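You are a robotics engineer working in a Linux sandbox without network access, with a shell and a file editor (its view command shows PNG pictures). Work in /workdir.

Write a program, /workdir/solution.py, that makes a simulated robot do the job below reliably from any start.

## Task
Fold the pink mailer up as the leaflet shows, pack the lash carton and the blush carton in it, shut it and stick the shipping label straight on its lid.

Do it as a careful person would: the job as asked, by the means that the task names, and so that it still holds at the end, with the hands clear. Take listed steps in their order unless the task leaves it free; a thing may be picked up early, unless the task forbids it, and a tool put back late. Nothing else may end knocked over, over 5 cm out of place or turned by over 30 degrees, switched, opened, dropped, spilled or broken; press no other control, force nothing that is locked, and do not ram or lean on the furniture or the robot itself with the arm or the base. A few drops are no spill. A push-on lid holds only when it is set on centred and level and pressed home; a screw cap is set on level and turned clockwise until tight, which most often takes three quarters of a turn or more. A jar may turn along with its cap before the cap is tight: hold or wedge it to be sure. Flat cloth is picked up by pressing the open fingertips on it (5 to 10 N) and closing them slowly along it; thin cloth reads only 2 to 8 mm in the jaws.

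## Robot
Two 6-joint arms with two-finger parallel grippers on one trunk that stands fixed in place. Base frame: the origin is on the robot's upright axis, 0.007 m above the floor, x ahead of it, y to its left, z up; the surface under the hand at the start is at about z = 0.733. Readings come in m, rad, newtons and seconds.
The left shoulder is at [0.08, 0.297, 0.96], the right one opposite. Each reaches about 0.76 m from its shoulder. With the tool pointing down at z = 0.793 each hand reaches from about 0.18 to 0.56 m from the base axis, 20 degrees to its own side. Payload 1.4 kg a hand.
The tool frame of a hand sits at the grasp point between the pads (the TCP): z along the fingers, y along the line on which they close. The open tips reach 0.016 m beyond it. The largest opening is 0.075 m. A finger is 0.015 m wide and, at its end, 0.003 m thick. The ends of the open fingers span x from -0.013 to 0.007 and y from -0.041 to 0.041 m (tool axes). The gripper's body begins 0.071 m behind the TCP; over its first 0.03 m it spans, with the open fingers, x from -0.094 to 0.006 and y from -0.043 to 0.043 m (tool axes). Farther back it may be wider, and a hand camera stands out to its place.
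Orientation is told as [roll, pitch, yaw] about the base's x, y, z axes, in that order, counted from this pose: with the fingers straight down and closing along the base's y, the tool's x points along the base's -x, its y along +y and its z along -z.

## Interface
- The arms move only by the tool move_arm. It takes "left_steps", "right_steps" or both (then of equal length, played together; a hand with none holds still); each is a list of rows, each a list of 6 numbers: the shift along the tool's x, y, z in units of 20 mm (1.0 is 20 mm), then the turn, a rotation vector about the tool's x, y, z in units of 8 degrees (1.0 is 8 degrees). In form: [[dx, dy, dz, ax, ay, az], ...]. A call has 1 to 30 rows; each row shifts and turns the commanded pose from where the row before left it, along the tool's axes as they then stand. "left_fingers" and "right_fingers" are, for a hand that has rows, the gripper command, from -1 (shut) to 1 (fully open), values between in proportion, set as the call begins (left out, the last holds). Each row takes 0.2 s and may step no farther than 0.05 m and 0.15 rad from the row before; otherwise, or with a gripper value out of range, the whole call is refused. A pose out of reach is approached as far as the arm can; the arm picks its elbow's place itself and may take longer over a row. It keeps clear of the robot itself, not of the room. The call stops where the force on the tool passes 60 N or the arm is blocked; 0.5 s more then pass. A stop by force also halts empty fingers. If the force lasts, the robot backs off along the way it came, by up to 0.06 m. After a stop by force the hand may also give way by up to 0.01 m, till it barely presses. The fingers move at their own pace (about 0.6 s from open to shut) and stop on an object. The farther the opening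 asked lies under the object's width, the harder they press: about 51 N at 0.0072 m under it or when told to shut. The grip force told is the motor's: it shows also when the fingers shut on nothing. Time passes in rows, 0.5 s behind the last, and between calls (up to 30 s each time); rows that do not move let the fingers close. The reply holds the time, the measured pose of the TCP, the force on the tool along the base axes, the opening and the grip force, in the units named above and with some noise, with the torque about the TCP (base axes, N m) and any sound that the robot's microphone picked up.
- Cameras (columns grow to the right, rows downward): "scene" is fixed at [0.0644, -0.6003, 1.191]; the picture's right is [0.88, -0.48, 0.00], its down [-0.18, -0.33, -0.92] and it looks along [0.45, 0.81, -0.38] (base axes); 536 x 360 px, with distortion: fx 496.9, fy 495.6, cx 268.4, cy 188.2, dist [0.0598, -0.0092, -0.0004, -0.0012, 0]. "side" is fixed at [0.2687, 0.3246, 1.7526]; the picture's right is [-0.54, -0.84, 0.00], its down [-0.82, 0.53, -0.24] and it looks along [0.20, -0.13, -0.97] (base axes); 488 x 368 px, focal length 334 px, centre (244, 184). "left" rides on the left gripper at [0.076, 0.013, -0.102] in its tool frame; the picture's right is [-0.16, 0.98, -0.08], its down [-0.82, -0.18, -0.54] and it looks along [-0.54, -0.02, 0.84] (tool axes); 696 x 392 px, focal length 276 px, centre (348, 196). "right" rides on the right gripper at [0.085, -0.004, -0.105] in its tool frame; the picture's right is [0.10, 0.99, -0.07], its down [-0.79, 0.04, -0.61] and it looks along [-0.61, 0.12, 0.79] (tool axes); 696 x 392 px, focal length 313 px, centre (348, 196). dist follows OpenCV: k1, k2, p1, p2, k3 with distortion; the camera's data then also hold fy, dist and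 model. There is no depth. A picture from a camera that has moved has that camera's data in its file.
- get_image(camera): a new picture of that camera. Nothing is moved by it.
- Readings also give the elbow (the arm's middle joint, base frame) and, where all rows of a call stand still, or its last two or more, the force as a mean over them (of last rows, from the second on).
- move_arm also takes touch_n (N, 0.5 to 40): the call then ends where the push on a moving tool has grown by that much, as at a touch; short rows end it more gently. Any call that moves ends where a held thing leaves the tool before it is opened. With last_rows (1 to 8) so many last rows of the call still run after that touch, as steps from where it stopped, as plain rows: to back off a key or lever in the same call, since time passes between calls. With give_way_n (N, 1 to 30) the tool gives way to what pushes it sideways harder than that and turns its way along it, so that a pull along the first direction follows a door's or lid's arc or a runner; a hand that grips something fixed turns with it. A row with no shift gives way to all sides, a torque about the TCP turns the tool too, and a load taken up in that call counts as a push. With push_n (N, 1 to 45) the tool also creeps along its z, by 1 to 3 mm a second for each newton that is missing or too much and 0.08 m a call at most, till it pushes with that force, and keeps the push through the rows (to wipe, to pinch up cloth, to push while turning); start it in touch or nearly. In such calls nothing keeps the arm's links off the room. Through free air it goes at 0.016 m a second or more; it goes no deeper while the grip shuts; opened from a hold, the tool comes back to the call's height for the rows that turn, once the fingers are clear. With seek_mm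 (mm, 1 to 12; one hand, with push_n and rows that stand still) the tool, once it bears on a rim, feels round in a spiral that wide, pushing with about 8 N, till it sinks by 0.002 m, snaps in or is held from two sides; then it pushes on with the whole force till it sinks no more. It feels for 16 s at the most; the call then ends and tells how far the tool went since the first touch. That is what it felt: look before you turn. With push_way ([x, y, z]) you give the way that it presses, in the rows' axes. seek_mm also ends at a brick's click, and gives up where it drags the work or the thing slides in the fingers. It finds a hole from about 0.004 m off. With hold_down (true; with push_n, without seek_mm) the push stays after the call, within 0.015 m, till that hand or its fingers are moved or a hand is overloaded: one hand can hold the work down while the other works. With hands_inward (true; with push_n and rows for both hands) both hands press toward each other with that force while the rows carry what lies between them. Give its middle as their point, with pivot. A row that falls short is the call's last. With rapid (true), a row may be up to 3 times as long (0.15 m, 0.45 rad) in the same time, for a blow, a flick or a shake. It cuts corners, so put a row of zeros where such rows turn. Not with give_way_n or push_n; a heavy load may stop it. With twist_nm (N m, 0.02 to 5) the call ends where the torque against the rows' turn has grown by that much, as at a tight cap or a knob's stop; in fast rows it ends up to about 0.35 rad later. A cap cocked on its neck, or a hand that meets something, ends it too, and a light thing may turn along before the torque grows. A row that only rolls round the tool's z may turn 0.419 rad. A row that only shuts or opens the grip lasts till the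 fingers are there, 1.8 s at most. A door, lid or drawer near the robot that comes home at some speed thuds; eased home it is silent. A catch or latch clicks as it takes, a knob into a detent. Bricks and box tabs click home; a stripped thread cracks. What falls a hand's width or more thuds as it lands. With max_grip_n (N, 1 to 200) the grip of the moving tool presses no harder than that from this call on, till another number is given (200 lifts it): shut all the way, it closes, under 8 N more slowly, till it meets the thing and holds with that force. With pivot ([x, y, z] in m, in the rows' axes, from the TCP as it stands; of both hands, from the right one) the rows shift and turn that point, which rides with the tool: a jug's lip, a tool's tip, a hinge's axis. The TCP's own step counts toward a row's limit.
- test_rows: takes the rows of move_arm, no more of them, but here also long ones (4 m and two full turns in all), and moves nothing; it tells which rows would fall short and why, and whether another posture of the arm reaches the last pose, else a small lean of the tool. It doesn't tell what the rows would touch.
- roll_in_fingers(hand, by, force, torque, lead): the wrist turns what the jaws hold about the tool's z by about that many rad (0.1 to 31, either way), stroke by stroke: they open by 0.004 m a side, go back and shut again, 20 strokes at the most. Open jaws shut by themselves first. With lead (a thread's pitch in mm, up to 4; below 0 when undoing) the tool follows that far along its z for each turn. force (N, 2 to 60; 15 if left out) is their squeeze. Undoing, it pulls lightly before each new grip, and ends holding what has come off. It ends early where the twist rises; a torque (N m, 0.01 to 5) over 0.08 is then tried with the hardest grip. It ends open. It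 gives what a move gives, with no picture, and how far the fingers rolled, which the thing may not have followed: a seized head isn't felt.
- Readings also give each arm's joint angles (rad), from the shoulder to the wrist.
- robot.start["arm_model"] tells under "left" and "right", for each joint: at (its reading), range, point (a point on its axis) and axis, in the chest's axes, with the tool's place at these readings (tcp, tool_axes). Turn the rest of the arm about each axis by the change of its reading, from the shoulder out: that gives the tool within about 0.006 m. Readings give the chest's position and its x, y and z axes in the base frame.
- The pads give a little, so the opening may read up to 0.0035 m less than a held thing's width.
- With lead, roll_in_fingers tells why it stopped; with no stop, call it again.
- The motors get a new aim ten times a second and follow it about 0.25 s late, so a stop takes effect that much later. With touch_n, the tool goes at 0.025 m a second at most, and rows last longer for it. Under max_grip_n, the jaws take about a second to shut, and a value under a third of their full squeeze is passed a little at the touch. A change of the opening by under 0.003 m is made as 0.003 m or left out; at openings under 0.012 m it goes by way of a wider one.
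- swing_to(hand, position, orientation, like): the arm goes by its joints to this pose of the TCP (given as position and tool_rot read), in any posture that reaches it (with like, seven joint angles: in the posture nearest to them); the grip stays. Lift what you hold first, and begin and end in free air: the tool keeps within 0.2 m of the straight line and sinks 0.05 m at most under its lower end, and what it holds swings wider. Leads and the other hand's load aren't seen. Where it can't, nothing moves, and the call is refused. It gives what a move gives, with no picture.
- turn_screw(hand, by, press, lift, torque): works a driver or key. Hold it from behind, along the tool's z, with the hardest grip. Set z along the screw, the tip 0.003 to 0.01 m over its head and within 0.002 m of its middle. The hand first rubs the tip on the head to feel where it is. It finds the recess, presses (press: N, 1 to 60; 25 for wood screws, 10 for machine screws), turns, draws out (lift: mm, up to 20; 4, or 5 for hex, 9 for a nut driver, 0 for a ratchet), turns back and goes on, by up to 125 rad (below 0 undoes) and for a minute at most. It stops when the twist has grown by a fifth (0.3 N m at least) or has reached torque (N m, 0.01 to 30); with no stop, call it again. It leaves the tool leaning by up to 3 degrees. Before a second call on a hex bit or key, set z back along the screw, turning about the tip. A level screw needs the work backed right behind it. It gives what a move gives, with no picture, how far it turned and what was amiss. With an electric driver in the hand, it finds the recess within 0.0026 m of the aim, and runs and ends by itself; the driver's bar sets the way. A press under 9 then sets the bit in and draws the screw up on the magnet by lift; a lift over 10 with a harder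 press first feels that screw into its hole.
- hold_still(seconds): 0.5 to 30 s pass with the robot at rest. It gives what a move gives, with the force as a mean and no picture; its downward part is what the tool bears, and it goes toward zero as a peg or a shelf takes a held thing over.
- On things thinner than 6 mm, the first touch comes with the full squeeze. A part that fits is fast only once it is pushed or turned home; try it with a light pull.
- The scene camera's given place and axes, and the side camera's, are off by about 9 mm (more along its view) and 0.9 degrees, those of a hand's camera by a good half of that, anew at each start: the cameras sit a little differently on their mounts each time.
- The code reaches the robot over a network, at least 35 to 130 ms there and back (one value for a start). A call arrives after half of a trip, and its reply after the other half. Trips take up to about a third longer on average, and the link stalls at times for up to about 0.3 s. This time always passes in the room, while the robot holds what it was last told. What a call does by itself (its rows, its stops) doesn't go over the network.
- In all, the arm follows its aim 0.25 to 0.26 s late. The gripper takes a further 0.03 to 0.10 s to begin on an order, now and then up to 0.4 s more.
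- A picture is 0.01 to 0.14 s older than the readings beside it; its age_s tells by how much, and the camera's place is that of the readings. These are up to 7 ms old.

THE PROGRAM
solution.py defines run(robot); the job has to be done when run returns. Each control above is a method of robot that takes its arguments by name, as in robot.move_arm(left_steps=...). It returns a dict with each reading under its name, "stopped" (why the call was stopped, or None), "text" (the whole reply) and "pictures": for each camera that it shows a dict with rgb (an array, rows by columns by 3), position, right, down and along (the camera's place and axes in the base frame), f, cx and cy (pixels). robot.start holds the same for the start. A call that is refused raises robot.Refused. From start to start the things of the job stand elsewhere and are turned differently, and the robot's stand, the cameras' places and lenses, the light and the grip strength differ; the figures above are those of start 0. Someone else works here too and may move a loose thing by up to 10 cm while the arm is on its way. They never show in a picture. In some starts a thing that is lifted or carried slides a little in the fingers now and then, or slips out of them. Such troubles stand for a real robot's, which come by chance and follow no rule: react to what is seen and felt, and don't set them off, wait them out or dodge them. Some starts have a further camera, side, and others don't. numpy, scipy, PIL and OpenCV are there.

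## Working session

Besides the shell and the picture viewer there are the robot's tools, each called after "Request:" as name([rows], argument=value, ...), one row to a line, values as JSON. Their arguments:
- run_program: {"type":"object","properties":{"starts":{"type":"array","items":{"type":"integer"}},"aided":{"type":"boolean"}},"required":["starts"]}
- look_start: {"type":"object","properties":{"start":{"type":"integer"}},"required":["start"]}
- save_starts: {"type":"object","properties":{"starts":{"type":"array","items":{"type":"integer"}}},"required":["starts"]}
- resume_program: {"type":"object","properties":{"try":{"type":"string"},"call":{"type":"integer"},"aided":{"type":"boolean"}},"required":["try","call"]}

Start 0 reads:
time: 0.0
left_position: [0.3022, 0.256, 0.9474]
left_tool_rot: [0.004, -0.002, 0.002]
left_wrist_force: [0.4, 0.5, -0.3]
left_torque: [0.02, 0.02, -0.02]
left_gripper_width: 0.0749
left_finger_force: 0.0
left_joint angles: [0.155, 0.075, 0.0, 1.878, 1.189, 1.576, 0.157]
left_elbow: [0.0987, 0.294, 1.223]
right_position: [0.2722, 0.0045, 0.9468]
right_tool_rot: [0.002, 0.005, 0.003]
right_wrist_force: [0.0, -0.3, -0.4]
right_torque: [0.01, -0.02, 0.02]
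right_gripper_width: 0.0749
right_finger_force: 0.0
right_joint angles: [0.869, 0.499, 0.0, 1.332, 1.314, 1.566, 0.866]
right_elbow: [0.1539, -0.1881, 1.1919]
chest position: [-0.0, -0.0, 0.9601]
chest axes: [[1.0, 0.0, 0.0], [0.0, 1.0, 0.0], [0.0, 0.0, 1.0]]
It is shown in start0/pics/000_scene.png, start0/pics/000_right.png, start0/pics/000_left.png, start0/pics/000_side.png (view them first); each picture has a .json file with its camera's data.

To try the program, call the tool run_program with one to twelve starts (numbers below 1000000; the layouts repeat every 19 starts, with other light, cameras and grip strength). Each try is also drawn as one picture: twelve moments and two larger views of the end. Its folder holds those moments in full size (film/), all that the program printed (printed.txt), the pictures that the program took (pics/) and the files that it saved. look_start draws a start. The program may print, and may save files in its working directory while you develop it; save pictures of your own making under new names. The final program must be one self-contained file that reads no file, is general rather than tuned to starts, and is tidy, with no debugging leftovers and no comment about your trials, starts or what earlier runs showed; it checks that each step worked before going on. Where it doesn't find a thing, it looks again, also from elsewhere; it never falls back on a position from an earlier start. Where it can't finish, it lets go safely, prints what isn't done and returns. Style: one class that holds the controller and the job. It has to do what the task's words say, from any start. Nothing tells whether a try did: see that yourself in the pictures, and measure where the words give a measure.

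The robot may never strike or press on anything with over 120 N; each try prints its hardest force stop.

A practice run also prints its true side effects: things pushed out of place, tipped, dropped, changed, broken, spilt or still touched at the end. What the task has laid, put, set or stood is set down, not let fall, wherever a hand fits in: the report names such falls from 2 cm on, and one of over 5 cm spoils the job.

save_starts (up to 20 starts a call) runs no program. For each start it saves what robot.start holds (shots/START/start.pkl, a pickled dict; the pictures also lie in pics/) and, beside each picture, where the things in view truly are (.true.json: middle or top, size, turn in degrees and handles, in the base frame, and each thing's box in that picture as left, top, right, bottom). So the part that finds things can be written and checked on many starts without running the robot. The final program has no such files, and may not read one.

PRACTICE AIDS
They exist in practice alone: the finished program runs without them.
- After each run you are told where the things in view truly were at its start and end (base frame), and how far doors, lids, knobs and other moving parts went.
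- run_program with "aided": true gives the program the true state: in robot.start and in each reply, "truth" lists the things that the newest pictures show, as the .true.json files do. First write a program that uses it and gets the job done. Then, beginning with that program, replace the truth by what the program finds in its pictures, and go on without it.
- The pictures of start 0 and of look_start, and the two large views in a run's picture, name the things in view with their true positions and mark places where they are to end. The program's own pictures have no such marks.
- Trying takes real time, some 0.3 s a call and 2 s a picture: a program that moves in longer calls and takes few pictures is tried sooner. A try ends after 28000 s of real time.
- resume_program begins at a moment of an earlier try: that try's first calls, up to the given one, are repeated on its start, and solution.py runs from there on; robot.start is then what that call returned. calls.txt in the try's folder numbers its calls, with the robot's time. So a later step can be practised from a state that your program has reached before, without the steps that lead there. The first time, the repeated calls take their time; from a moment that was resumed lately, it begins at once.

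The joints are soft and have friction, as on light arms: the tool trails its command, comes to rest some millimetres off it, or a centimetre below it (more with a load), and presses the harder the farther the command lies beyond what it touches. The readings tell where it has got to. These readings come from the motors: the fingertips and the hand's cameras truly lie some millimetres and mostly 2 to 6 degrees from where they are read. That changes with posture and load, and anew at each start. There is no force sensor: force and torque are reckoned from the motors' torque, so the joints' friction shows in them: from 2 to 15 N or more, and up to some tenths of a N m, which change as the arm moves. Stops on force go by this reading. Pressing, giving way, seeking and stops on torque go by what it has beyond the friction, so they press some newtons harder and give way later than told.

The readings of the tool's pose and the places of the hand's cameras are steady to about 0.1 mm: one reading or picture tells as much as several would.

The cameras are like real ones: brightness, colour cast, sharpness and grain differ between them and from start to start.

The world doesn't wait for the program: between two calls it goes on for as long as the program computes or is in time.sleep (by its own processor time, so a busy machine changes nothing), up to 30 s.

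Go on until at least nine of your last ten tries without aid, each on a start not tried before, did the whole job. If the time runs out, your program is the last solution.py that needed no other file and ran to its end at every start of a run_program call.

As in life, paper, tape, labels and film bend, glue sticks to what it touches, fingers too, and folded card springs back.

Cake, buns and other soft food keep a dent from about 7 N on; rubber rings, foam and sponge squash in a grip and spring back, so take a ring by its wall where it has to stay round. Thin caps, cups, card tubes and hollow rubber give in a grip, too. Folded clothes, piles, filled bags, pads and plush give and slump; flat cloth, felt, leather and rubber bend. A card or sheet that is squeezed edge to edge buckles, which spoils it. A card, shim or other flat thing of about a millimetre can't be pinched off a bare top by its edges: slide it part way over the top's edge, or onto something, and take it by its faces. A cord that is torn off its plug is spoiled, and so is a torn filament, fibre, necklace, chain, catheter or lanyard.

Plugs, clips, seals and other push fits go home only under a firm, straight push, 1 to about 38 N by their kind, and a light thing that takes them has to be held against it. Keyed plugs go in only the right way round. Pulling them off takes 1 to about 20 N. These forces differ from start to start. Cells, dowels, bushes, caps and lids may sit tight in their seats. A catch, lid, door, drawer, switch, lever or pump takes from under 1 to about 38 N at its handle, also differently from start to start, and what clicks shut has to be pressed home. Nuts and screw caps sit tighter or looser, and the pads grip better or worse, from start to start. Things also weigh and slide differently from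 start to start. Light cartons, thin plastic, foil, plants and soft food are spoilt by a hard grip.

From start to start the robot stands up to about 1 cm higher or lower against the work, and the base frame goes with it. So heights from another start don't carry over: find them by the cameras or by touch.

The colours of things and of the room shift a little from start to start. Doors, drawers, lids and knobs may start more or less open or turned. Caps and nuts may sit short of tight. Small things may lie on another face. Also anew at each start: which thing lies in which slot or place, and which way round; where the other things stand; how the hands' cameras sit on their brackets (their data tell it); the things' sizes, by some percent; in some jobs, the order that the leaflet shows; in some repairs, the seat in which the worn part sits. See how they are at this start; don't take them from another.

```bash
cd /workdir; ls -laR . | head -50; cat start0/pics/*.json; nproc; free -g; python3 -V
```

```text
.:
total 16
drwxr-xr-x  4 agent agent 4096 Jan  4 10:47 .
drwxr-xr-x 22 root  root  4096 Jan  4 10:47 ..
drwxr-xr-x  2 agent agent 4096 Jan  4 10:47 pics
drwxr-xr-x  3 agent agent 4096 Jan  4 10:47 start0

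./pics:
total 8
drwxr-xr-x 2 agent agent 4096 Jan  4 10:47 .
drwxr-xr-x 4 agent agent 4096 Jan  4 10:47 ..

./start0:
total 12
drwxr-xr-x 3 agent agent 4096 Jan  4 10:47 .
drwxr-xr-x 4 agent agent 4096 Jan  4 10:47 ..
drwxr-xr-x 2 agent agent 4096 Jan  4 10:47 pics

./start0/pics:
total 1360
drwxr-xr-x 2 agent agent   4096 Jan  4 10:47 .
drwxr-xr-x 3 agent agent   4096 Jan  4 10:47 ..
-rw-r--r-- 1 agent agent    198 Jan  1  1970 000_left.json
-rw-r--r-- 1 agent agent 388589 Jan  1  1970 000_left.png
-rw-r--r-- 1 agent agent    196 Jan  1  1970 000_right.json
-rw-r--r-- 1 agent agent 413607 Jan  1  1970 000_right.png
-rw-r--r-- 1 agent agent    278 Jan  1  1970 000_scene.json
-rw-r--r-- 1 agent agent 266336 Jan  1  1970 000_scene.png
-rw-r--r-- 1 agent agent    198 Jan  1  1970 000_side.json
-rw-r--r-- 1 agent agent 292260 Jan  1  1970 000_side.png
{"position": [0.226, 0.2675, 1.0491], "right": [0.1626, 0.9836, 0.0782], "down": [0.8229, -0.1789, 0.5393], "along": [0.5444, -0.0233, -0.8384], "f": 275.5, "cx": 348.0, "cy": 196.0, "age_s": 0.047}{"position": [0.1876, 0.0016, 1.052], "right": [-0.1066, 0.9921, 0.0667], "down": [0.7905, 0.0438, 0.611], "along": [0.6033, 0.1178, -0.7889], "f": 313.3, "cx": 348.0, "cy": 196.0, "age_s": 0.021}{"position": [0.0644, -0.6003, 1.191], "right": [0.8763, -0.4818, 0.0], "down": [-0.1836, -0.3339, -0.9245], "along": [0.4455, 0.8101, -0.3811], "f": 496.9, "cx": 268.4, "cy": 188.2, "fy": 495.6, "dist": [0.0598, -0.0092, -0.0004, -0.0012, 0], "model": "radial", "age_s": 0.074}{"position": [0.2687, 0.3246, 1.7526], "right": [-0.5408, -0.8411, 0.0], "down": [-0.8174, 0.5256, -0.236], "along": [0.1985, -0.1276, -0.9717], "f": 333.9, "cx": 244.0, "cy": 184.0, "age_s": 0.086}2
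               total        used        free      shared  buff/cache   available
Mem:               3           0           3           0           0           3
Swap:              0           0           0
Python 3.13.15
```

View /workdir/start0/pics/000_scene.png

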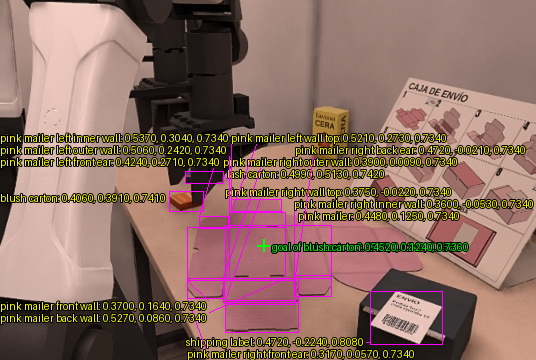

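View /workdir/start0/pics/000_right.png

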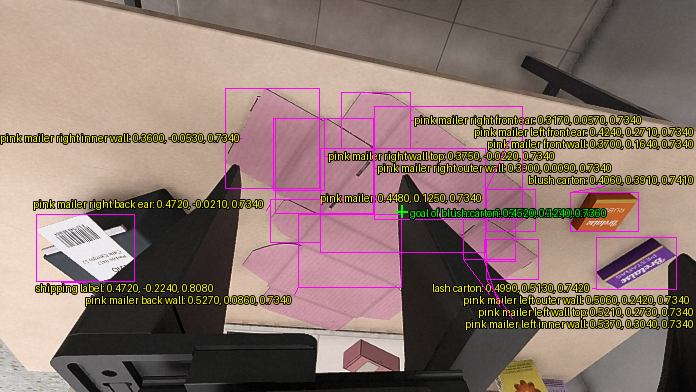

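View /workdir/start0/pics/000_left.png

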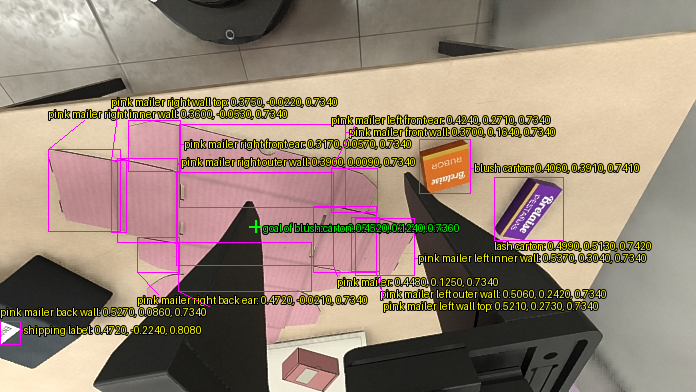

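View /workdir/start0/pics/000_side.png

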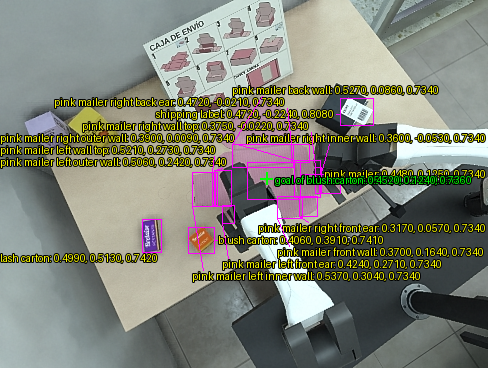

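Request:
save_starts(starts=[0,1,2,3,4,5,6,7,8,9,10,11,12,13,14,15,16,17,18])

```text
shots/0: start.pkl, pics/000_scene.true.json, pics/000_right.true.json, pics/000_left.true.json, pics/000_side.true.json
shots/1: start.pkl, pics/000_scene.true.json, pics/000_right.true.json, pics/000_left.true.json, pics/000_side.true.json
shots/2: start.pkl, pics/000_scene.true.json, pics/000_right.true.json, pics/000_left.true.json, pics/000_side.true.json
shots/3: start.pkl, pics/000_scene.true.json, pics/000_right.true.json, pics/000_left.true.json, pics/000_side.true.json
shots/4: start.pkl, pics/000_scene.true.json, pics/000_right.true.json, pics/000_left.true.json, pics/000_side.true.json
shots/5: start.pkl, pics/000_scene.true.json, pics/000_right.true.json, pics/000_left.true.json, pics/000_side.true.json
shots/6: start.pkl, pics/000_scene.true.json, pics/000_right.true.json, pics/000_left.true.json, pics/000_side.true.json
shots/7: start.pkl, pics/000_scene.true.json, pics/000_right.true.json, pics/000_left.true.json, pics/000_side.true.json
shots/8: start.pkl, pics/000_scene.true.json, pics/000_right.true.json, pics/000_left.true.json, pics/000_side.true.json
shots/9: start.pkl, pics/000_scene.true.json, pics/000_right.true.json, pics/000_left.true.json, pics/000_side.true.json
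shots/10: start.pkl, pics/000_scene.true.json, pics/000_right.true.json, pics/000_left.true.json, pics/000_side.true.json
shots/11: start.pkl, pics/000_scene.true.json, pics/000_right.true.json, pics/000_left.true.json, pics/000_side.true.json
shots/12: start.pkl, pics/000_scene.true.json, pics/000_right.true.json, pics/000_left.true.json, pics/000_side.true.json
shots/13: start.pkl, pics/000_scene.true.json, pics/000_right.true.json, pics/000_left.true.json, pics/000_side.true.json
shots/14: start.pkl, pics/000_scene.true.json, pics/000_right.true.json, pics/000_left.true.json, pics/000_side.true.json
shots/15: start.pkl, pics/000_scene.true.json, pics/000_right.true.json, pics/000_left.true.json, pics/000_side.true.json
shots/16: start.pkl, pics/000_scene.true.json, pics/000_right.true.json, pics/000_left.true.json, pics/000_side.true.json
shots/17: start.pkl, pics/000_scene.true.json, pics/000_right.true.json, pics/000_left.true.json, pics/000_side.true.json
shots/18: start.pkl, pics/000_scene.true.json, pics/000_right.true.json, pics/000_left.true.json, pics/000_side.true.json
```

```bash
cd /workdir; ls -R shots/0; for c in scene right left side; do echo $c; cat shots/0/pics/000_$c.true.json; echo; done; python3 -c "
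import pickle
d=pickle.load(open('shots/0/start.pkl','rb'))
for k,v in d.items():
    if k=='pictures':
        for c,p in v.items(): print(c,{a:(b if a!='rgb' else b.shape) for a,b in p.items()})
    else: print(k,v)
"; pip list 2>/dev/null
```

```text
shots/0:
pics
start.pkl

shots/0/pics:
000_left.json
000_left.png
000_left.true.json
000_right.json
000_right.png
000_right.true.json
000_scene.json
000_scene.png
000_scene.true.json
000_side.json
000_side.png
000_side.true.json
scene
{"time_s": 0.0, "things": [{"name": "pink mailer", "centre": [0.448, 0.125, 0.734], "size": [0.196, 0.113, 0.003], "yaw": -116.0, "tilt": 0, "foot_top_z": [0.733, 0.736], "box": [225, 225, 294, 280]}, {"name": "lash carton", "centre": [0.499, 0.513, 0.742], "size": [0.092, 0.044, 0.018], "yaw": -24.0, "tilt": 0, "foot_top_z": [0.733, 0.751], "box": [185, 171, 223, 183]}, {"name": "pink mailer inside", "top": [0.452, 0.124, 0.736], "size": [0.152, 0.086], "yaw": -116.0}, {"name": "blush carton", "centre": [0.406, 0.391, 0.741], "size": [0.056, 0.056, 0.017], "yaw": -83.0, "tilt": 0, "foot_top_z": [0.733, 0.75], "box": [169, 191, 203, 211]}, {"name": "shipping label", "centre": [0.472, -0.224, 0.808], "size": [0.06, 0.085, 0.0], "yaw": -63.0, "tilt": 0, "foot_top_z": [0.807, 0.809], "box": [370, 291, 442, 344]}, {"name": "pink mailer right front ear", "centre": [0.317, 0.057, 0.734], "handles": [[0.312, 0.037, 0.734]], "moves": "turns", "axis": [-0.9, 0.44, 0.0], "pivot": [0.326, 0.08, 0.734], "now": -0.0, "shut_open": [90.0, 0.0], "box": [187, 278, 224, 298]}, {"name": "pink mailer right inner wall", "centre": [0.36, -0.053, 0.734], "handles": [[0.349, -0.074, 0.734]], "moves": "turns", "axis": [-0.9, 0.44, 0.0], "pivot": [0.373, -0.025, 0.734], "now": 0.0, "shut_open": [90.0, 0.0], "box": [225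, 302, 298, 332]}, {"name": "pink mailer right wall top", "centre": [0.375, -0.022, 0.734], "moves": "turns", "axis": [-0.9, 0.44, 0.0], "pivot": [0.376, -0.019, 0.734], "now": 0.0, "shut_open": [90.0, 0.0], "box": [225, 300, 295, 304]}, {"name": "pink mailer right outer wall", "centre": [0.39, 0.009, 0.734], "moves": "turns", "axis": [-0.9, 0.44, 0.0], "pivot": [0.404, 0.037, 0.734], "now": -0.0, "shut_open": [90.0, 0.0], "box": [223, 278, 298, 302]}, {"name": "pink mailer front wall", "centre": [0.37, 0.164, 0.734], "moves": "turns", "axis": [0.44, 0.9, 0.0], "pivot": [0.398, 0.151, 0.734], "now": 0.0, "shut_open": [90.0, 0.0], "box": [187, 227, 229, 280]}, {"name": "pink mailer left front ear", "centre": [0.424, 0.271, 0.734], "handles": [[0.436, 0.287, 0.734]], "moves": "turns", "axis": [0.9, -0.44, 0.0], "pivot": [0.411, 0.25, 0.734], "now": -0.0, "shut_open": [90.0, 0.0], "box": [199, 216, 228, 228]}, {"name": "pink mailer right back ear", "centre": [0.472, -0.021, 0.734], "handles": [[0.46, -0.036, 0.734]], "moves": "turns", "axis": [-0.9, 0.44, 0.0], "pivot": [0.485, 0.001, 0.734], "now": 0.0, "shut_open": [90.0, 0.0], "box": [295, 275, 331, 296]}, {"name": "pink mailer left outer wall", "centre": [0.506, 0.242, 0.734], "moves": "turns", "axis": [0.9, -0.44, 0.0], "pivot": [0.492, 0.213, 0.734], "now": -0.0, "shut_open": [90.0, 0.0], "box": [229, 212, 285, 227]}, {"name": "pink mailer left wall top", "centre": [0.521, 0.273, 0.734], "moves": "turns", "axis": [0.9, -0.44, 0.0], "pivot": [0.52, 0.27, 0.734], "now": 0.0, "shut_open": [90.0, 0.0], "box": [231, 211, 282, 212]}, {"name": "pink mailer left inner wall", "centre": [0.537, 0.304, 0.734], "handles": [[0.547, 0.325, 0.734]], "moves": "turns", "axis": [0.9, -0.44, 0.0], "pivot": [0.523, 0.276, 0.734], "now":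 0.0, "shut_open": [90.0, 0.0], "box": [231, 199, 281, 212]}, {"name": "pink mailer back wall", "centre": [0.527, 0.086, 0.734], "moves": "turns", "axis": [-0.44, -0.9, 0.0], "pivot": [0.499, 0.1, 0.734], "now": -0.0, "shut_open": [90.0, 0.0], "box": [285, 225, 331, 278]}]}
right
{"time_s": 0.0, "things": [{"name": "pink mailer", "centre": [0.448, 0.125, 0.734], "size": [0.196, 0.113, 0.003], "yaw": -116.0, "tilt": 0, "foot_top_z": [0.733, 0.736], "box": [320, 148, 485, 252]}, {"name": "lash carton", "centre": [0.499, 0.513, 0.742], "size": [0.092, 0.044, 0.018], "yaw": -24.0, "tilt": 0, "foot_top_z": [0.733, 0.751], "box": [596, 237, 676, 289]}, {"name": "pink mailer inside", "top": [0.452, 0.124, 0.736], "size": [0.152, 0.086], "yaw": -116.0}, {"name": "blush carton", "centre": [0.406, 0.391, 0.741], "size": [0.056, 0.056, 0.017], "yaw": -83.0, "tilt": 0, "foot_top_z": [0.733, 0.75], "box": [570, 192, 638, 231]}, {"name": "shipping label", "centre": [0.472, -0.224, 0.808], "size": [0.06, 0.085, 0.0], "yaw": -63.0, "tilt": 0, "foot_top_z": [0.807, 0.809], "box": [36, 214, 134, 281]}, {"name": "pink mailer right front ear", "centre": [0.317, 0.057, 0.734], "handles": [[0.312, 0.037, 0.734]], "moves": "turns", "axis": [-0.9, 0.44, 0.0], "pivot": [0.326, 0.08, 0.734], "now": -0.0, "shut_open": [90.0, 0.0], "box": [341, 92, 410, 148]}, {"name": "pink mailer right inner wall", "centre": [0.36, -0.053, 0.734], "handles": [[0.349, -0.074, 0.734]], "moves": "turns", "axis": [-0.9, 0.44, 0.0], "pivot": [0.373, -0.025, 0.734], "now": 0.0, "shut_open": [90.0, 0.0], "box": [225, 88, 319, 188]}, {"name": "pink mailer right wall top", "centre": [0.375, -0.022, 0.734], "moves": "turns", "axis": [-0.9, 0.44, 0.0], "pivot": [0.376, -0.019, 0.734], "now": 0.0, "shut_open": [90.0, 0.0], "box":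 [273, 118, 324, 190]}, {"name": "pink mailer right outer wall", "centre": [0.39, 0.009, 0.734], "moves": "turns", "axis": [-0.9, 0.44, 0.0], "pivot": [0.404, 0.037, 0.734], "now": -0.0, "shut_open": [90.0, 0.0], "box": [275, 118, 373, 213]}, {"name": "pink mailer front wall", "centre": [0.37, 0.164, 0.734], "moves": "turns", "axis": [0.44, 0.9, 0.0], "pivot": [0.398, 0.151, 0.734], "now": 0.0, "shut_open": [90.0, 0.0], "box": [374, 106, 522, 219]}, {"name": "pink mailer left front ear", "centre": [0.424, 0.271, 0.734], "handles": [[0.436, 0.287, 0.734]], "moves": "turns", "axis": [0.9, -0.44, 0.0], "pivot": [0.411, 0.25, 0.734], "now": -0.0, "shut_open": [90.0, 0.0], "box": [486, 189, 535, 231]}, {"name": "pink mailer right back ear", "centre": [0.472, -0.021, 0.734], "handles": [[0.46, -0.036, 0.734]], "moves": "turns", "axis": [-0.9, 0.44, 0.0], "pivot": [0.485, 0.001, 0.734], "now": 0.0, "shut_open": [90.0, 0.0], "box": [270, 199, 320, 242]}, {"name": "pink mailer left outer wall", "centre": [0.506, 0.242, 0.734], "moves": "turns", "axis": [0.9, -0.44, 0.0], "pivot": [0.492, 0.213, 0.734], "now": -0.0, "shut_open": [90.0, 0.0], "box": [463, 219, 515, 259]}, {"name": "pink mailer left wall top", "centre": [0.521, 0.273, 0.734], "moves": "turns", "axis": [0.9, -0.44, 0.0], "pivot": [0.52, 0.27, 0.734], "now": 0.0, "shut_open": [90.0, 0.0], "box": [484, 239, 515, 261]}, {"name": "pink mailer left inner wall", "centre": [0.537, 0.304, 0.734], "handles": [[0.547, 0.325, 0.734]], "moves": "turns", "axis": [0.9, -0.44, 0.0], "pivot": [0.523, 0.276, 0.734], "now": 0.0, "shut_open": [90.0, 0.0], "box": [486, 239, 538, 279]}, {"name": "pink mailer back wall", "centre": [0.527, 0.086, 0.734], "moves": "turns", "axis": [-0.44, -0.9, 0.0], "pivot": [0.499, 0.1, 0.734], "now": -0.0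, "shut_open": [90.0, 0.0], "box": [298, 214, 401, 287]}]}
left
{"time_s": 0.0, "things": [{"name": "pink mailer", "centre": [0.448, 0.125, 0.734], "size": [0.196, 0.113, 0.003], "yaw": -116.0, "tilt": 0, "foot_top_z": [0.733, 0.736], "box": [176, 172, 333, 265]}, {"name": "lash carton", "centre": [0.499, 0.513, 0.742], "size": [0.092, 0.044, 0.018], "yaw": -24.0, "tilt": 0, "foot_top_z": [0.733, 0.751], "box": [494, 177, 563, 240]}, {"name": "pink mailer inside", "top": [0.452, 0.124, 0.736], "size": [0.152, 0.086], "yaw": -116.0}, {"name": "blush carton", "centre": [0.406, 0.391, 0.741], "size": [0.056, 0.056, 0.017], "yaw": -83.0, "tilt": 0, "foot_top_z": [0.733, 0.75], "box": [419, 139, 470, 193]}, {"name": "shipping label", "centre": [0.472, -0.224, 0.808], "size": [0.06, 0.085, 0.0], "yaw": -63.0, "tilt": 0, "foot_top_z": [0.807, 0.809], "box": [0, 321, 20, 344]}, {"name": "pink mailer right front ear", "centre": [0.317, 0.057, 0.734], "handles": [[0.312, 0.037, 0.734]], "moves": "turns", "axis": [-0.9, 0.44, 0.0], "pivot": [0.326, 0.08, 0.734], "now": -0.0, "shut_open": [90.0, 0.0], "box": [128, 120, 180, 171]}, {"name": "pink mailer right inner wall", "centre": [0.36, -0.053, 0.734], "handles": [[0.349, -0.074, 0.734]], "moves": "turns", "axis": [-0.9, 0.44, 0.0], "pivot": [0.373, -0.025, 0.734], "now": 0.0, "shut_open": [90.0, 0.0], "box": [48, 149, 120, 231]}, {"name": "pink mailer right wall top", "centre": [0.375, -0.022, 0.734], "moves": "turns", "axis": [-0.9, 0.44, 0.0], "pivot": [0.376, -0.019, 0.734], "now": 0.0, "shut_open": [90.0, 0.0], "box": [111, 160, 126, 232]}, {"name": "pink mailer right outer wall", "centre": [0.39, 0.009, 0.734], "moves": "turns", "axis": [-0.9, 0.44, 0.0], "pivot": [0.404, 0.037, 0.734], "now": -0.0, "shut_open": [90.0, 0.0],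 "box": [117, 158, 177, 242]}, {"name": "pink mailer front wall", "centre": [0.37, 0.164, 0.734], "moves": "turns", "axis": [0.44, 0.9, 0.0], "pivot": [0.398, 0.151, 0.734], "now": 0.0, "shut_open": [90.0, 0.0], "box": [179, 124, 345, 207]}, {"name": "pink mailer left front ear", "centre": [0.424, 0.271, 0.734], "handles": [[0.436, 0.287, 0.734]], "moves": "turns", "axis": [0.9, -0.44, 0.0], "pivot": [0.411, 0.25, 0.734], "now": -0.0, "shut_open": [90.0, 0.0], "box": [331, 168, 377, 212]}, {"name": "pink mailer right back ear", "centre": [0.472, -0.021, 0.734], "handles": [[0.46, -0.036, 0.734]], "moves": "turns", "axis": [-0.9, 0.44, 0.0], "pivot": [0.485, 0.001, 0.734], "now": 0.0, "shut_open": [90.0, 0.0], "box": [137, 237, 179, 272]}, {"name": "pink mailer left outer wall", "centre": [0.506, 0.242, 0.734], "moves": "turns", "axis": [0.9, -0.44, 0.0], "pivot": [0.492, 0.213, 0.734], "now": -0.0, "shut_open": [90.0, 0.0], "box": [313, 206, 376, 272]}, {"name": "pink mailer left wall top", "centre": [0.521, 0.273, 0.734], "moves": "turns", "axis": [0.9, -0.44, 0.0], "pivot": [0.52, 0.27, 0.734], "now": 0.0, "shut_open": [90.0, 0.0], "box": [351, 217, 379, 271]}, {"name": "pink mailer left inner wall", "centre": [0.537, 0.304, 0.734], "handles": [[0.547, 0.325, 0.734]], "moves": "turns", "axis": [0.9, -0.44, 0.0], "pivot": [0.523, 0.276, 0.734], "now": 0.0, "shut_open": [90.0, 0.0], "box": [355, 218, 414, 275]}, {"name": "pink mailer back wall", "centre": [0.527, 0.086, 0.734], "moves": "turns", "axis": [-0.44, -0.9, 0.0], "pivot": [0.499, 0.1, 0.734], "now": -0.0, "shut_open": [90.0, 0.0], "box": [178, 242, 311, 291]}]}
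side
{"time_s": 0.0, "things": [{"name": "pink mailer", "centre": [0.448, 0.125, 0.734], "size": [0.196, 0.113, 0.003], "yaw": -116.0, "tilt": 0, "foot_top_z": [0.733, 0.736], "box": [247, 162, 300, 199]}, {"name": "lash carton", "centre": [0.499, 0.513, 0.742], "size": [0.092, 0.044, 0.018], "yaw": -24.0, "tilt": 0, "foot_top_z": [0.733, 0.751], "box": [142, 219, 161, 252]}, {"name": "pink mailer inside", "top": [0.452, 0.124, 0.736], "size": [0.152, 0.086], "yaw": -116.0}, {"name": "blush carton", "centre": [0.406, 0.391, 0.741], "size": [0.056, 0.056, 0.017], "yaw": -83.0, "tilt": 0, "foot_top_z": [0.733, 0.75], "box": [188, 227, 214, 253]}, {"name": "shipping label", "centre": [0.472, -0.224, 0.808], "size": [0.06, 0.085, 0.0], "yaw": -63.0, "tilt": 0, "foot_top_z": [0.807, 0.809], "box": [340, 98, 373, 125]}, {"name": "pink mailer right front ear", "centre": [0.317, 0.057, 0.734], "handles": [[0.312, 0.037, 0.734]], "moves": "turns", "axis": [-0.9, 0.44, 0.0], "pivot": [0.326, 0.08, 0.734], "now": -0.0, "shut_open": [90.0, 0.0], "box": [299, 196, 317, 216]}, {"name": "pink mailer right inner wall", "centre": [0.36, -0.053, 0.734], "handles": [[0.349, -0.074, 0.734]], "moves": "turns", "axis": [-0.9, 0.44, 0.0], "pivot": [0.373, -0.025, 0.734], "now": 0.0, "shut_open": [90.0, 0.0], "box": [319, 180, 340, 193]}, {"name": "pink mailer right wall top", "centre": [0.375, -0.022, 0.734], "moves": "turns", "axis": [-0.9, 0.44, 0.0], "pivot": [0.376, -0.019, 0.734], "now": 0.0, "shut_open": [90.0, 0.0], "box": [315, 167, 321, 193]}, {"name": "pink mailer right outer wall", "centre": [0.39, 0.009, 0.734], "moves": "turns", "axis": [-0.9, 0.44, 0.0], "pivot": [0.404, 0.037, 0.734], "now": -0.0, "shut_open": [90.0, 0.0], "box": [294, 160, 320, 197]}, {"name": "pink mailer front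 wall", "centre": [0.37, 0.164, 0.734], "moves": "turns", "axis": [0.44, 0.9, 0.0], "pivot": [0.398, 0.151, 0.734], "now": 0.0, "shut_open": [90.0, 0.0], "box": [277, 196, 302, 218]}, {"name": "pink mailer left front ear", "centre": [0.424, 0.271, 0.734], "handles": [[0.436, 0.287, 0.734]], "moves": "turns", "axis": [0.9, -0.44, 0.0], "pivot": [0.411, 0.25, 0.734], "now": -0.0, "shut_open": [90.0, 0.0], "box": [222, 205, 234, 223]}, {"name": "pink mailer right back ear", "centre": [0.472, -0.021, 0.734], "handles": [[0.46, -0.036, 0.734]], "moves": "turns", "axis": [-0.9, 0.44, 0.0], "pivot": [0.485, 0.001, 0.734], "now": 0.0, "shut_open": [90.0, 0.0], "box": [291, 144, 309, 162]}, {"name": "pink mailer left outer wall", "centre": [0.506, 0.242, 0.734], "moves": "turns", "axis": [0.9, -0.44, 0.0], "pivot": [0.492, 0.213, 0.734], "now": -0.0, "shut_open": [90.0, 0.0], "box": [214, 170, 231, 206]}, {"name": "pink mailer left wall top", "centre": [0.521, 0.273, 0.734], "moves": "turns", "axis": [0.9, -0.44, 0.0], "pivot": [0.52, 0.27, 0.734], "now": 0.0, "shut_open": [90.0, 0.0], "box": [212, 172, 217, 205]}, {"name": "pink mailer left inner wall", "centre": [0.537, 0.304, 0.734], "handles": [[0.547, 0.325, 0.734]], "moves": "turns", "axis": [0.9, -0.44, 0.0], "pivot": [0.523, 0.276, 0.734], "now": 0.0, "shut_open": [90.0, 0.0], "box": [192, 172, 215, 206]}, {"name": "pink mailer back wall", "centre": [0.527, 0.086, 0.734], "moves": "turns", "axis": [-0.44, -0.9, 0.0], "pivot": [0.499, 0.1, 0.734], "now": -0.0, "shut_open": [90.0, 0.0], "box": [232, 144, 293, 167]}]}
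stopped None
text time: 0.0
left_position: [0.3022, 0.256, 0.9474]
left_tool_rot: [0.004, -0.002, 0.002]
left_wrist_force: [0.4, 0.5, -0.3]
left_torque: [0.02, 0.02, -0.02]
left_gripper_width: 0.0749
left_finger_force: 0.0
left_joint angles: [0.155, 0.075, 0.0, 1.878, 1.189, 1.576, 0.157]
left_elbow: [0.0987, 0.294, 1.223]
right_position: [0.2722, 0.0045, 0.9468]
right_tool_rot: [0.002, 0.005, 0.003]
right_wrist_force: [0.0, -0.3, -0.4]
right_torque: [0.01, -0.02, 0.02]
right_gripper_width: 0.0749
right_finger_force: 0.0
right_joint angles: [0.869, 0.499, 0.0, 1.332, 1.314, 1.566, 0.866]
right_elbow: [0.1539, -0.1881, 1.1919]
chest position: [-0.0, -0.0, 0.9601]
chest axes: [[1.0, 0.0, 0.0], [0.0, 1.0, 0.0], [0.0, 0.0, 1.0]]
time 0.0
left_position [0.3022, 0.256, 0.9474]
left_tool_rot [0.004, -0.002, 0.002]
left_wrist_force [0.4, 0.5, -0.3]
left_torque [0.02, 0.02, -0.02]
left_gripper_width 0.0749
left_finger_force 0.0
left_joint angles [0.155, 0.075, 0.0, 1.878, 1.189, 1.576, 0.157]
left_elbow [0.0987, 0.294, 1.223]
right_position [0.2722, 0.0045, 0.9468]
right_tool_rot [0.002, 0.005, 0.003]
right_wrist_force [0.0, -0.3, -0.4]
right_torque [0.01, -0.02, 0.02]
right_gripper_width 0.0749
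right_finger_force 0.0
right_joint angles [0.869, 0.499, 0.0, 1.332, 1.314, 1.566, 0.866]
right_elbow [0.1539, -0.1881, 1.1919]
chest position [-0.0, -0.0, 0.9601]
chest axes [[1.0, 0.0, 0.0], [0.0, 1.0, 0.0], [0.0, 0.0, 1.0]]
scene {'position': array([ 0.0644, -0.6003,  1.191 ]), 'right': array([ 0.8763, -0.4818,  0.    ]), 'down': array([-0.1836, -0.3339, -0.9245]), 'along': array([ 0.4455,  0.8101, -0.3811]), 'f': 496.9, 'cx': 268.4, 'cy': 188.2, 'fy': 495.6, 'dist': array([ 0.0598, -0.0092, -0.0004, -0.0012,  0.    ]), 'model': 'radial', 'age_s': 0.074, 'rgb': (360, 536, 3)}
right {'position': array([0.1876, 0.0016, 1.052 ]), 'right': array([-0.1066,  0.9921,  0.0667]), 'down': array([0.7905, 0.0438, 0.611 ]), 'along': array([ 0.6033,  0.1178, -0.7889]), 'f': 313.3, 'cx': 348.0, 'cy': 196.0, 'age_s': 0.021, 'rgb': (392, 696, 3)}
left {'position': array([0.226 , 0.2675, 1.0491]), 'right': array([0.1626, 0.9836, 0.0782]), 'down': array([ 0.8229, -0.1789,  0.5393]), 'along': array([ 0.5444, -0.0233, -0.8384]), 'f': 275.5, 'cx': 348.0, 'cy': 196.0, 'age_s': 0.047, 'rgb': (392, 696, 3)}
side {'position': array([0.2687, 0.3246, 1.7526]), 'right': array([-0.5408, -0.8411,  0.    ]), 'down': array([-0.8174,  0.5256, -0.236 ]), 'along': array([ 0.1985, -0.1276, -0.9717]), 'f': 333.9, 'cx': 244.0, 'cy': 184.0, 'age_s': 0.086, 'rgb': (368, 488, 3)}
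arm_model {'left': {'at': [0.15551, 0.07435, 0.0, 1.87797, 1.18892, 1.57516, 0.15691], 'range': [[-2.58309, 3.01942], [-1.53589, 2.05949], [0.0, 0.0], [0.03491, 3.05433], [-1.53589, 1.53589], [0.03491, 3.10669], [-2.05949, 2.05949]], 'point': [[0.06, 0.3, -0.0409], [0.0798, 0.2969, 0.0], [0.0798, 0.2969, 0.0], [0.0991, 0.2938, 0.2633], [0.3458, 0.2552, 0.2277], [0.3849, 0.2491, 0.1538], [0.3459, 0.2553, 0.1184]], 'axis': [[0.0, 0.0, -1.0], [0.1549, 0.9879, 0.0], [0.0, 0.0, 0.0], [0.1549, 0.9879, 0.0], [0.1549, 0.9879, 0.0], [0.9879, -0.1549, 0.0004], [-0.0011, -0.0043, 1.0]], 'slides': [False, False, False, False, False, False, False], 'tcp': [0.3021, 0.2558, -0.0126], 'tool_axes': [[-1.0, -0.0013, -0.0011], [-0.0013, 1.0, 0.0043], [0.0011, 0.0043, -1.0]]}, 'right': {'at': [0.8697, 0.49916, 0.0, 1.33116, 1.31353, 1.56539, 0.86568], 'range': [[-2.58309, 3.01942], [-1.53589, 2.05949], [0.0, 0.0], [0.03491, 3.05433], [-1.53589, 1.53589], [0.03491, 3.10669], [-2.05949, 2.05949]], 'point': [[0.06, -0.3, -0.0409], [0.0729, -0.2847, 0.0], [0.0729, -0.2847, 0.0], [0.1544, -0.1881, 0.2318], [0.3171, 0.0046, 0.2269], [0.3425, 0.0346, 0.1528], [0.3168, 0.0045, 0.1176]], 'axis': [[0.0, 0.0, 1.0], [-0.7641, 0.6451, 0.0], [0.0, 0.0, 0.0], [-0.7641, 0.6451, 0.0], [-0.7641, 0.6451, 0.0], [-0.6451, -0.7641, 0.0022], [-0.0055, 0.0017, -1.0]], 'slides': [False, False, False, False, False, False, False], 'tcp': [0.2721, 0.0045, -0.0131], 'tool_axes': [[-1.0, -0.004, 0.0055], [-0.004, 1.0, 0.0018], [-0.0055, 0.0017, -1.0]]}}
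```

```bash
cd /workdir; mkdir -p v; python3 -c "
import cv2,numpy as np
for c in ['scene','side','left','right']:
    im=cv2.imread(f'shots/0/pics/000_{c}.png'); cv2.imwrite(f'v/s0_{c}.png',cv2.resize(im,None,fx=2.5,fy=2.5,interpolation=cv2.INTER_CUBIC))
ims=[cv2.imread(f'shots/{i}/pics/000_side.png') for i in range(19)]
print([i.shape for i in ims])
ims=[cv2.resize(i,(488,368)) for i in ims]+[np.zeros((368,488,3),np.uint8)]
cv2.imwrite('v/sides.png',np.vstack([np.hstack(ims[i*4:i*4+4]) for i in range(5)]))
"; python3 -c "
import scipy,cv2,numpy;print(scipy.__version__,cv2.__version__,numpy.__version__)
import importlib
for m in ['mujoco','torch','sklearn','matplotlib','numba','skimage']:
    try: importlib.import_module(m); print(m,'ok')
    except Exception as e: print(m,'no')
"; which gcc g++ cc
```

```text
[(368, 488, 3), (368, 488, 3), (368, 488, 3), (368, 488, 3), (368, 488, 3), (368, 488, 3), (368, 488, 3), (368, 488, 3), (368, 488, 3), (368, 488, 3), (368, 488, 3), (368, 488, 3), (368, 488, 3), (368, 488, 3), (368, 488, 3), (368, 488, 3), (368, 488, 3), (368, 488, 3), (368, 488, 3)]
1.16.1 4.12.0 2.3.5
mujoco ok
torch no
sklearn no
matplotlib no
numba no
skimage nowhich: no gcc in (/usr/local/sbin:/usr/local/bin:/usr/sbin:/usr/bin:/sbin:/bin)
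which: no g++ in (/usr/local/sbin:/usr/local/bin:/usr/sbin:/usr/bin:/sbin:/bin)
which: no cc in (/usr/local/sbin:/usr/local/bin:/usr/sbin:/usr/bin:/sbin:/bin)
```

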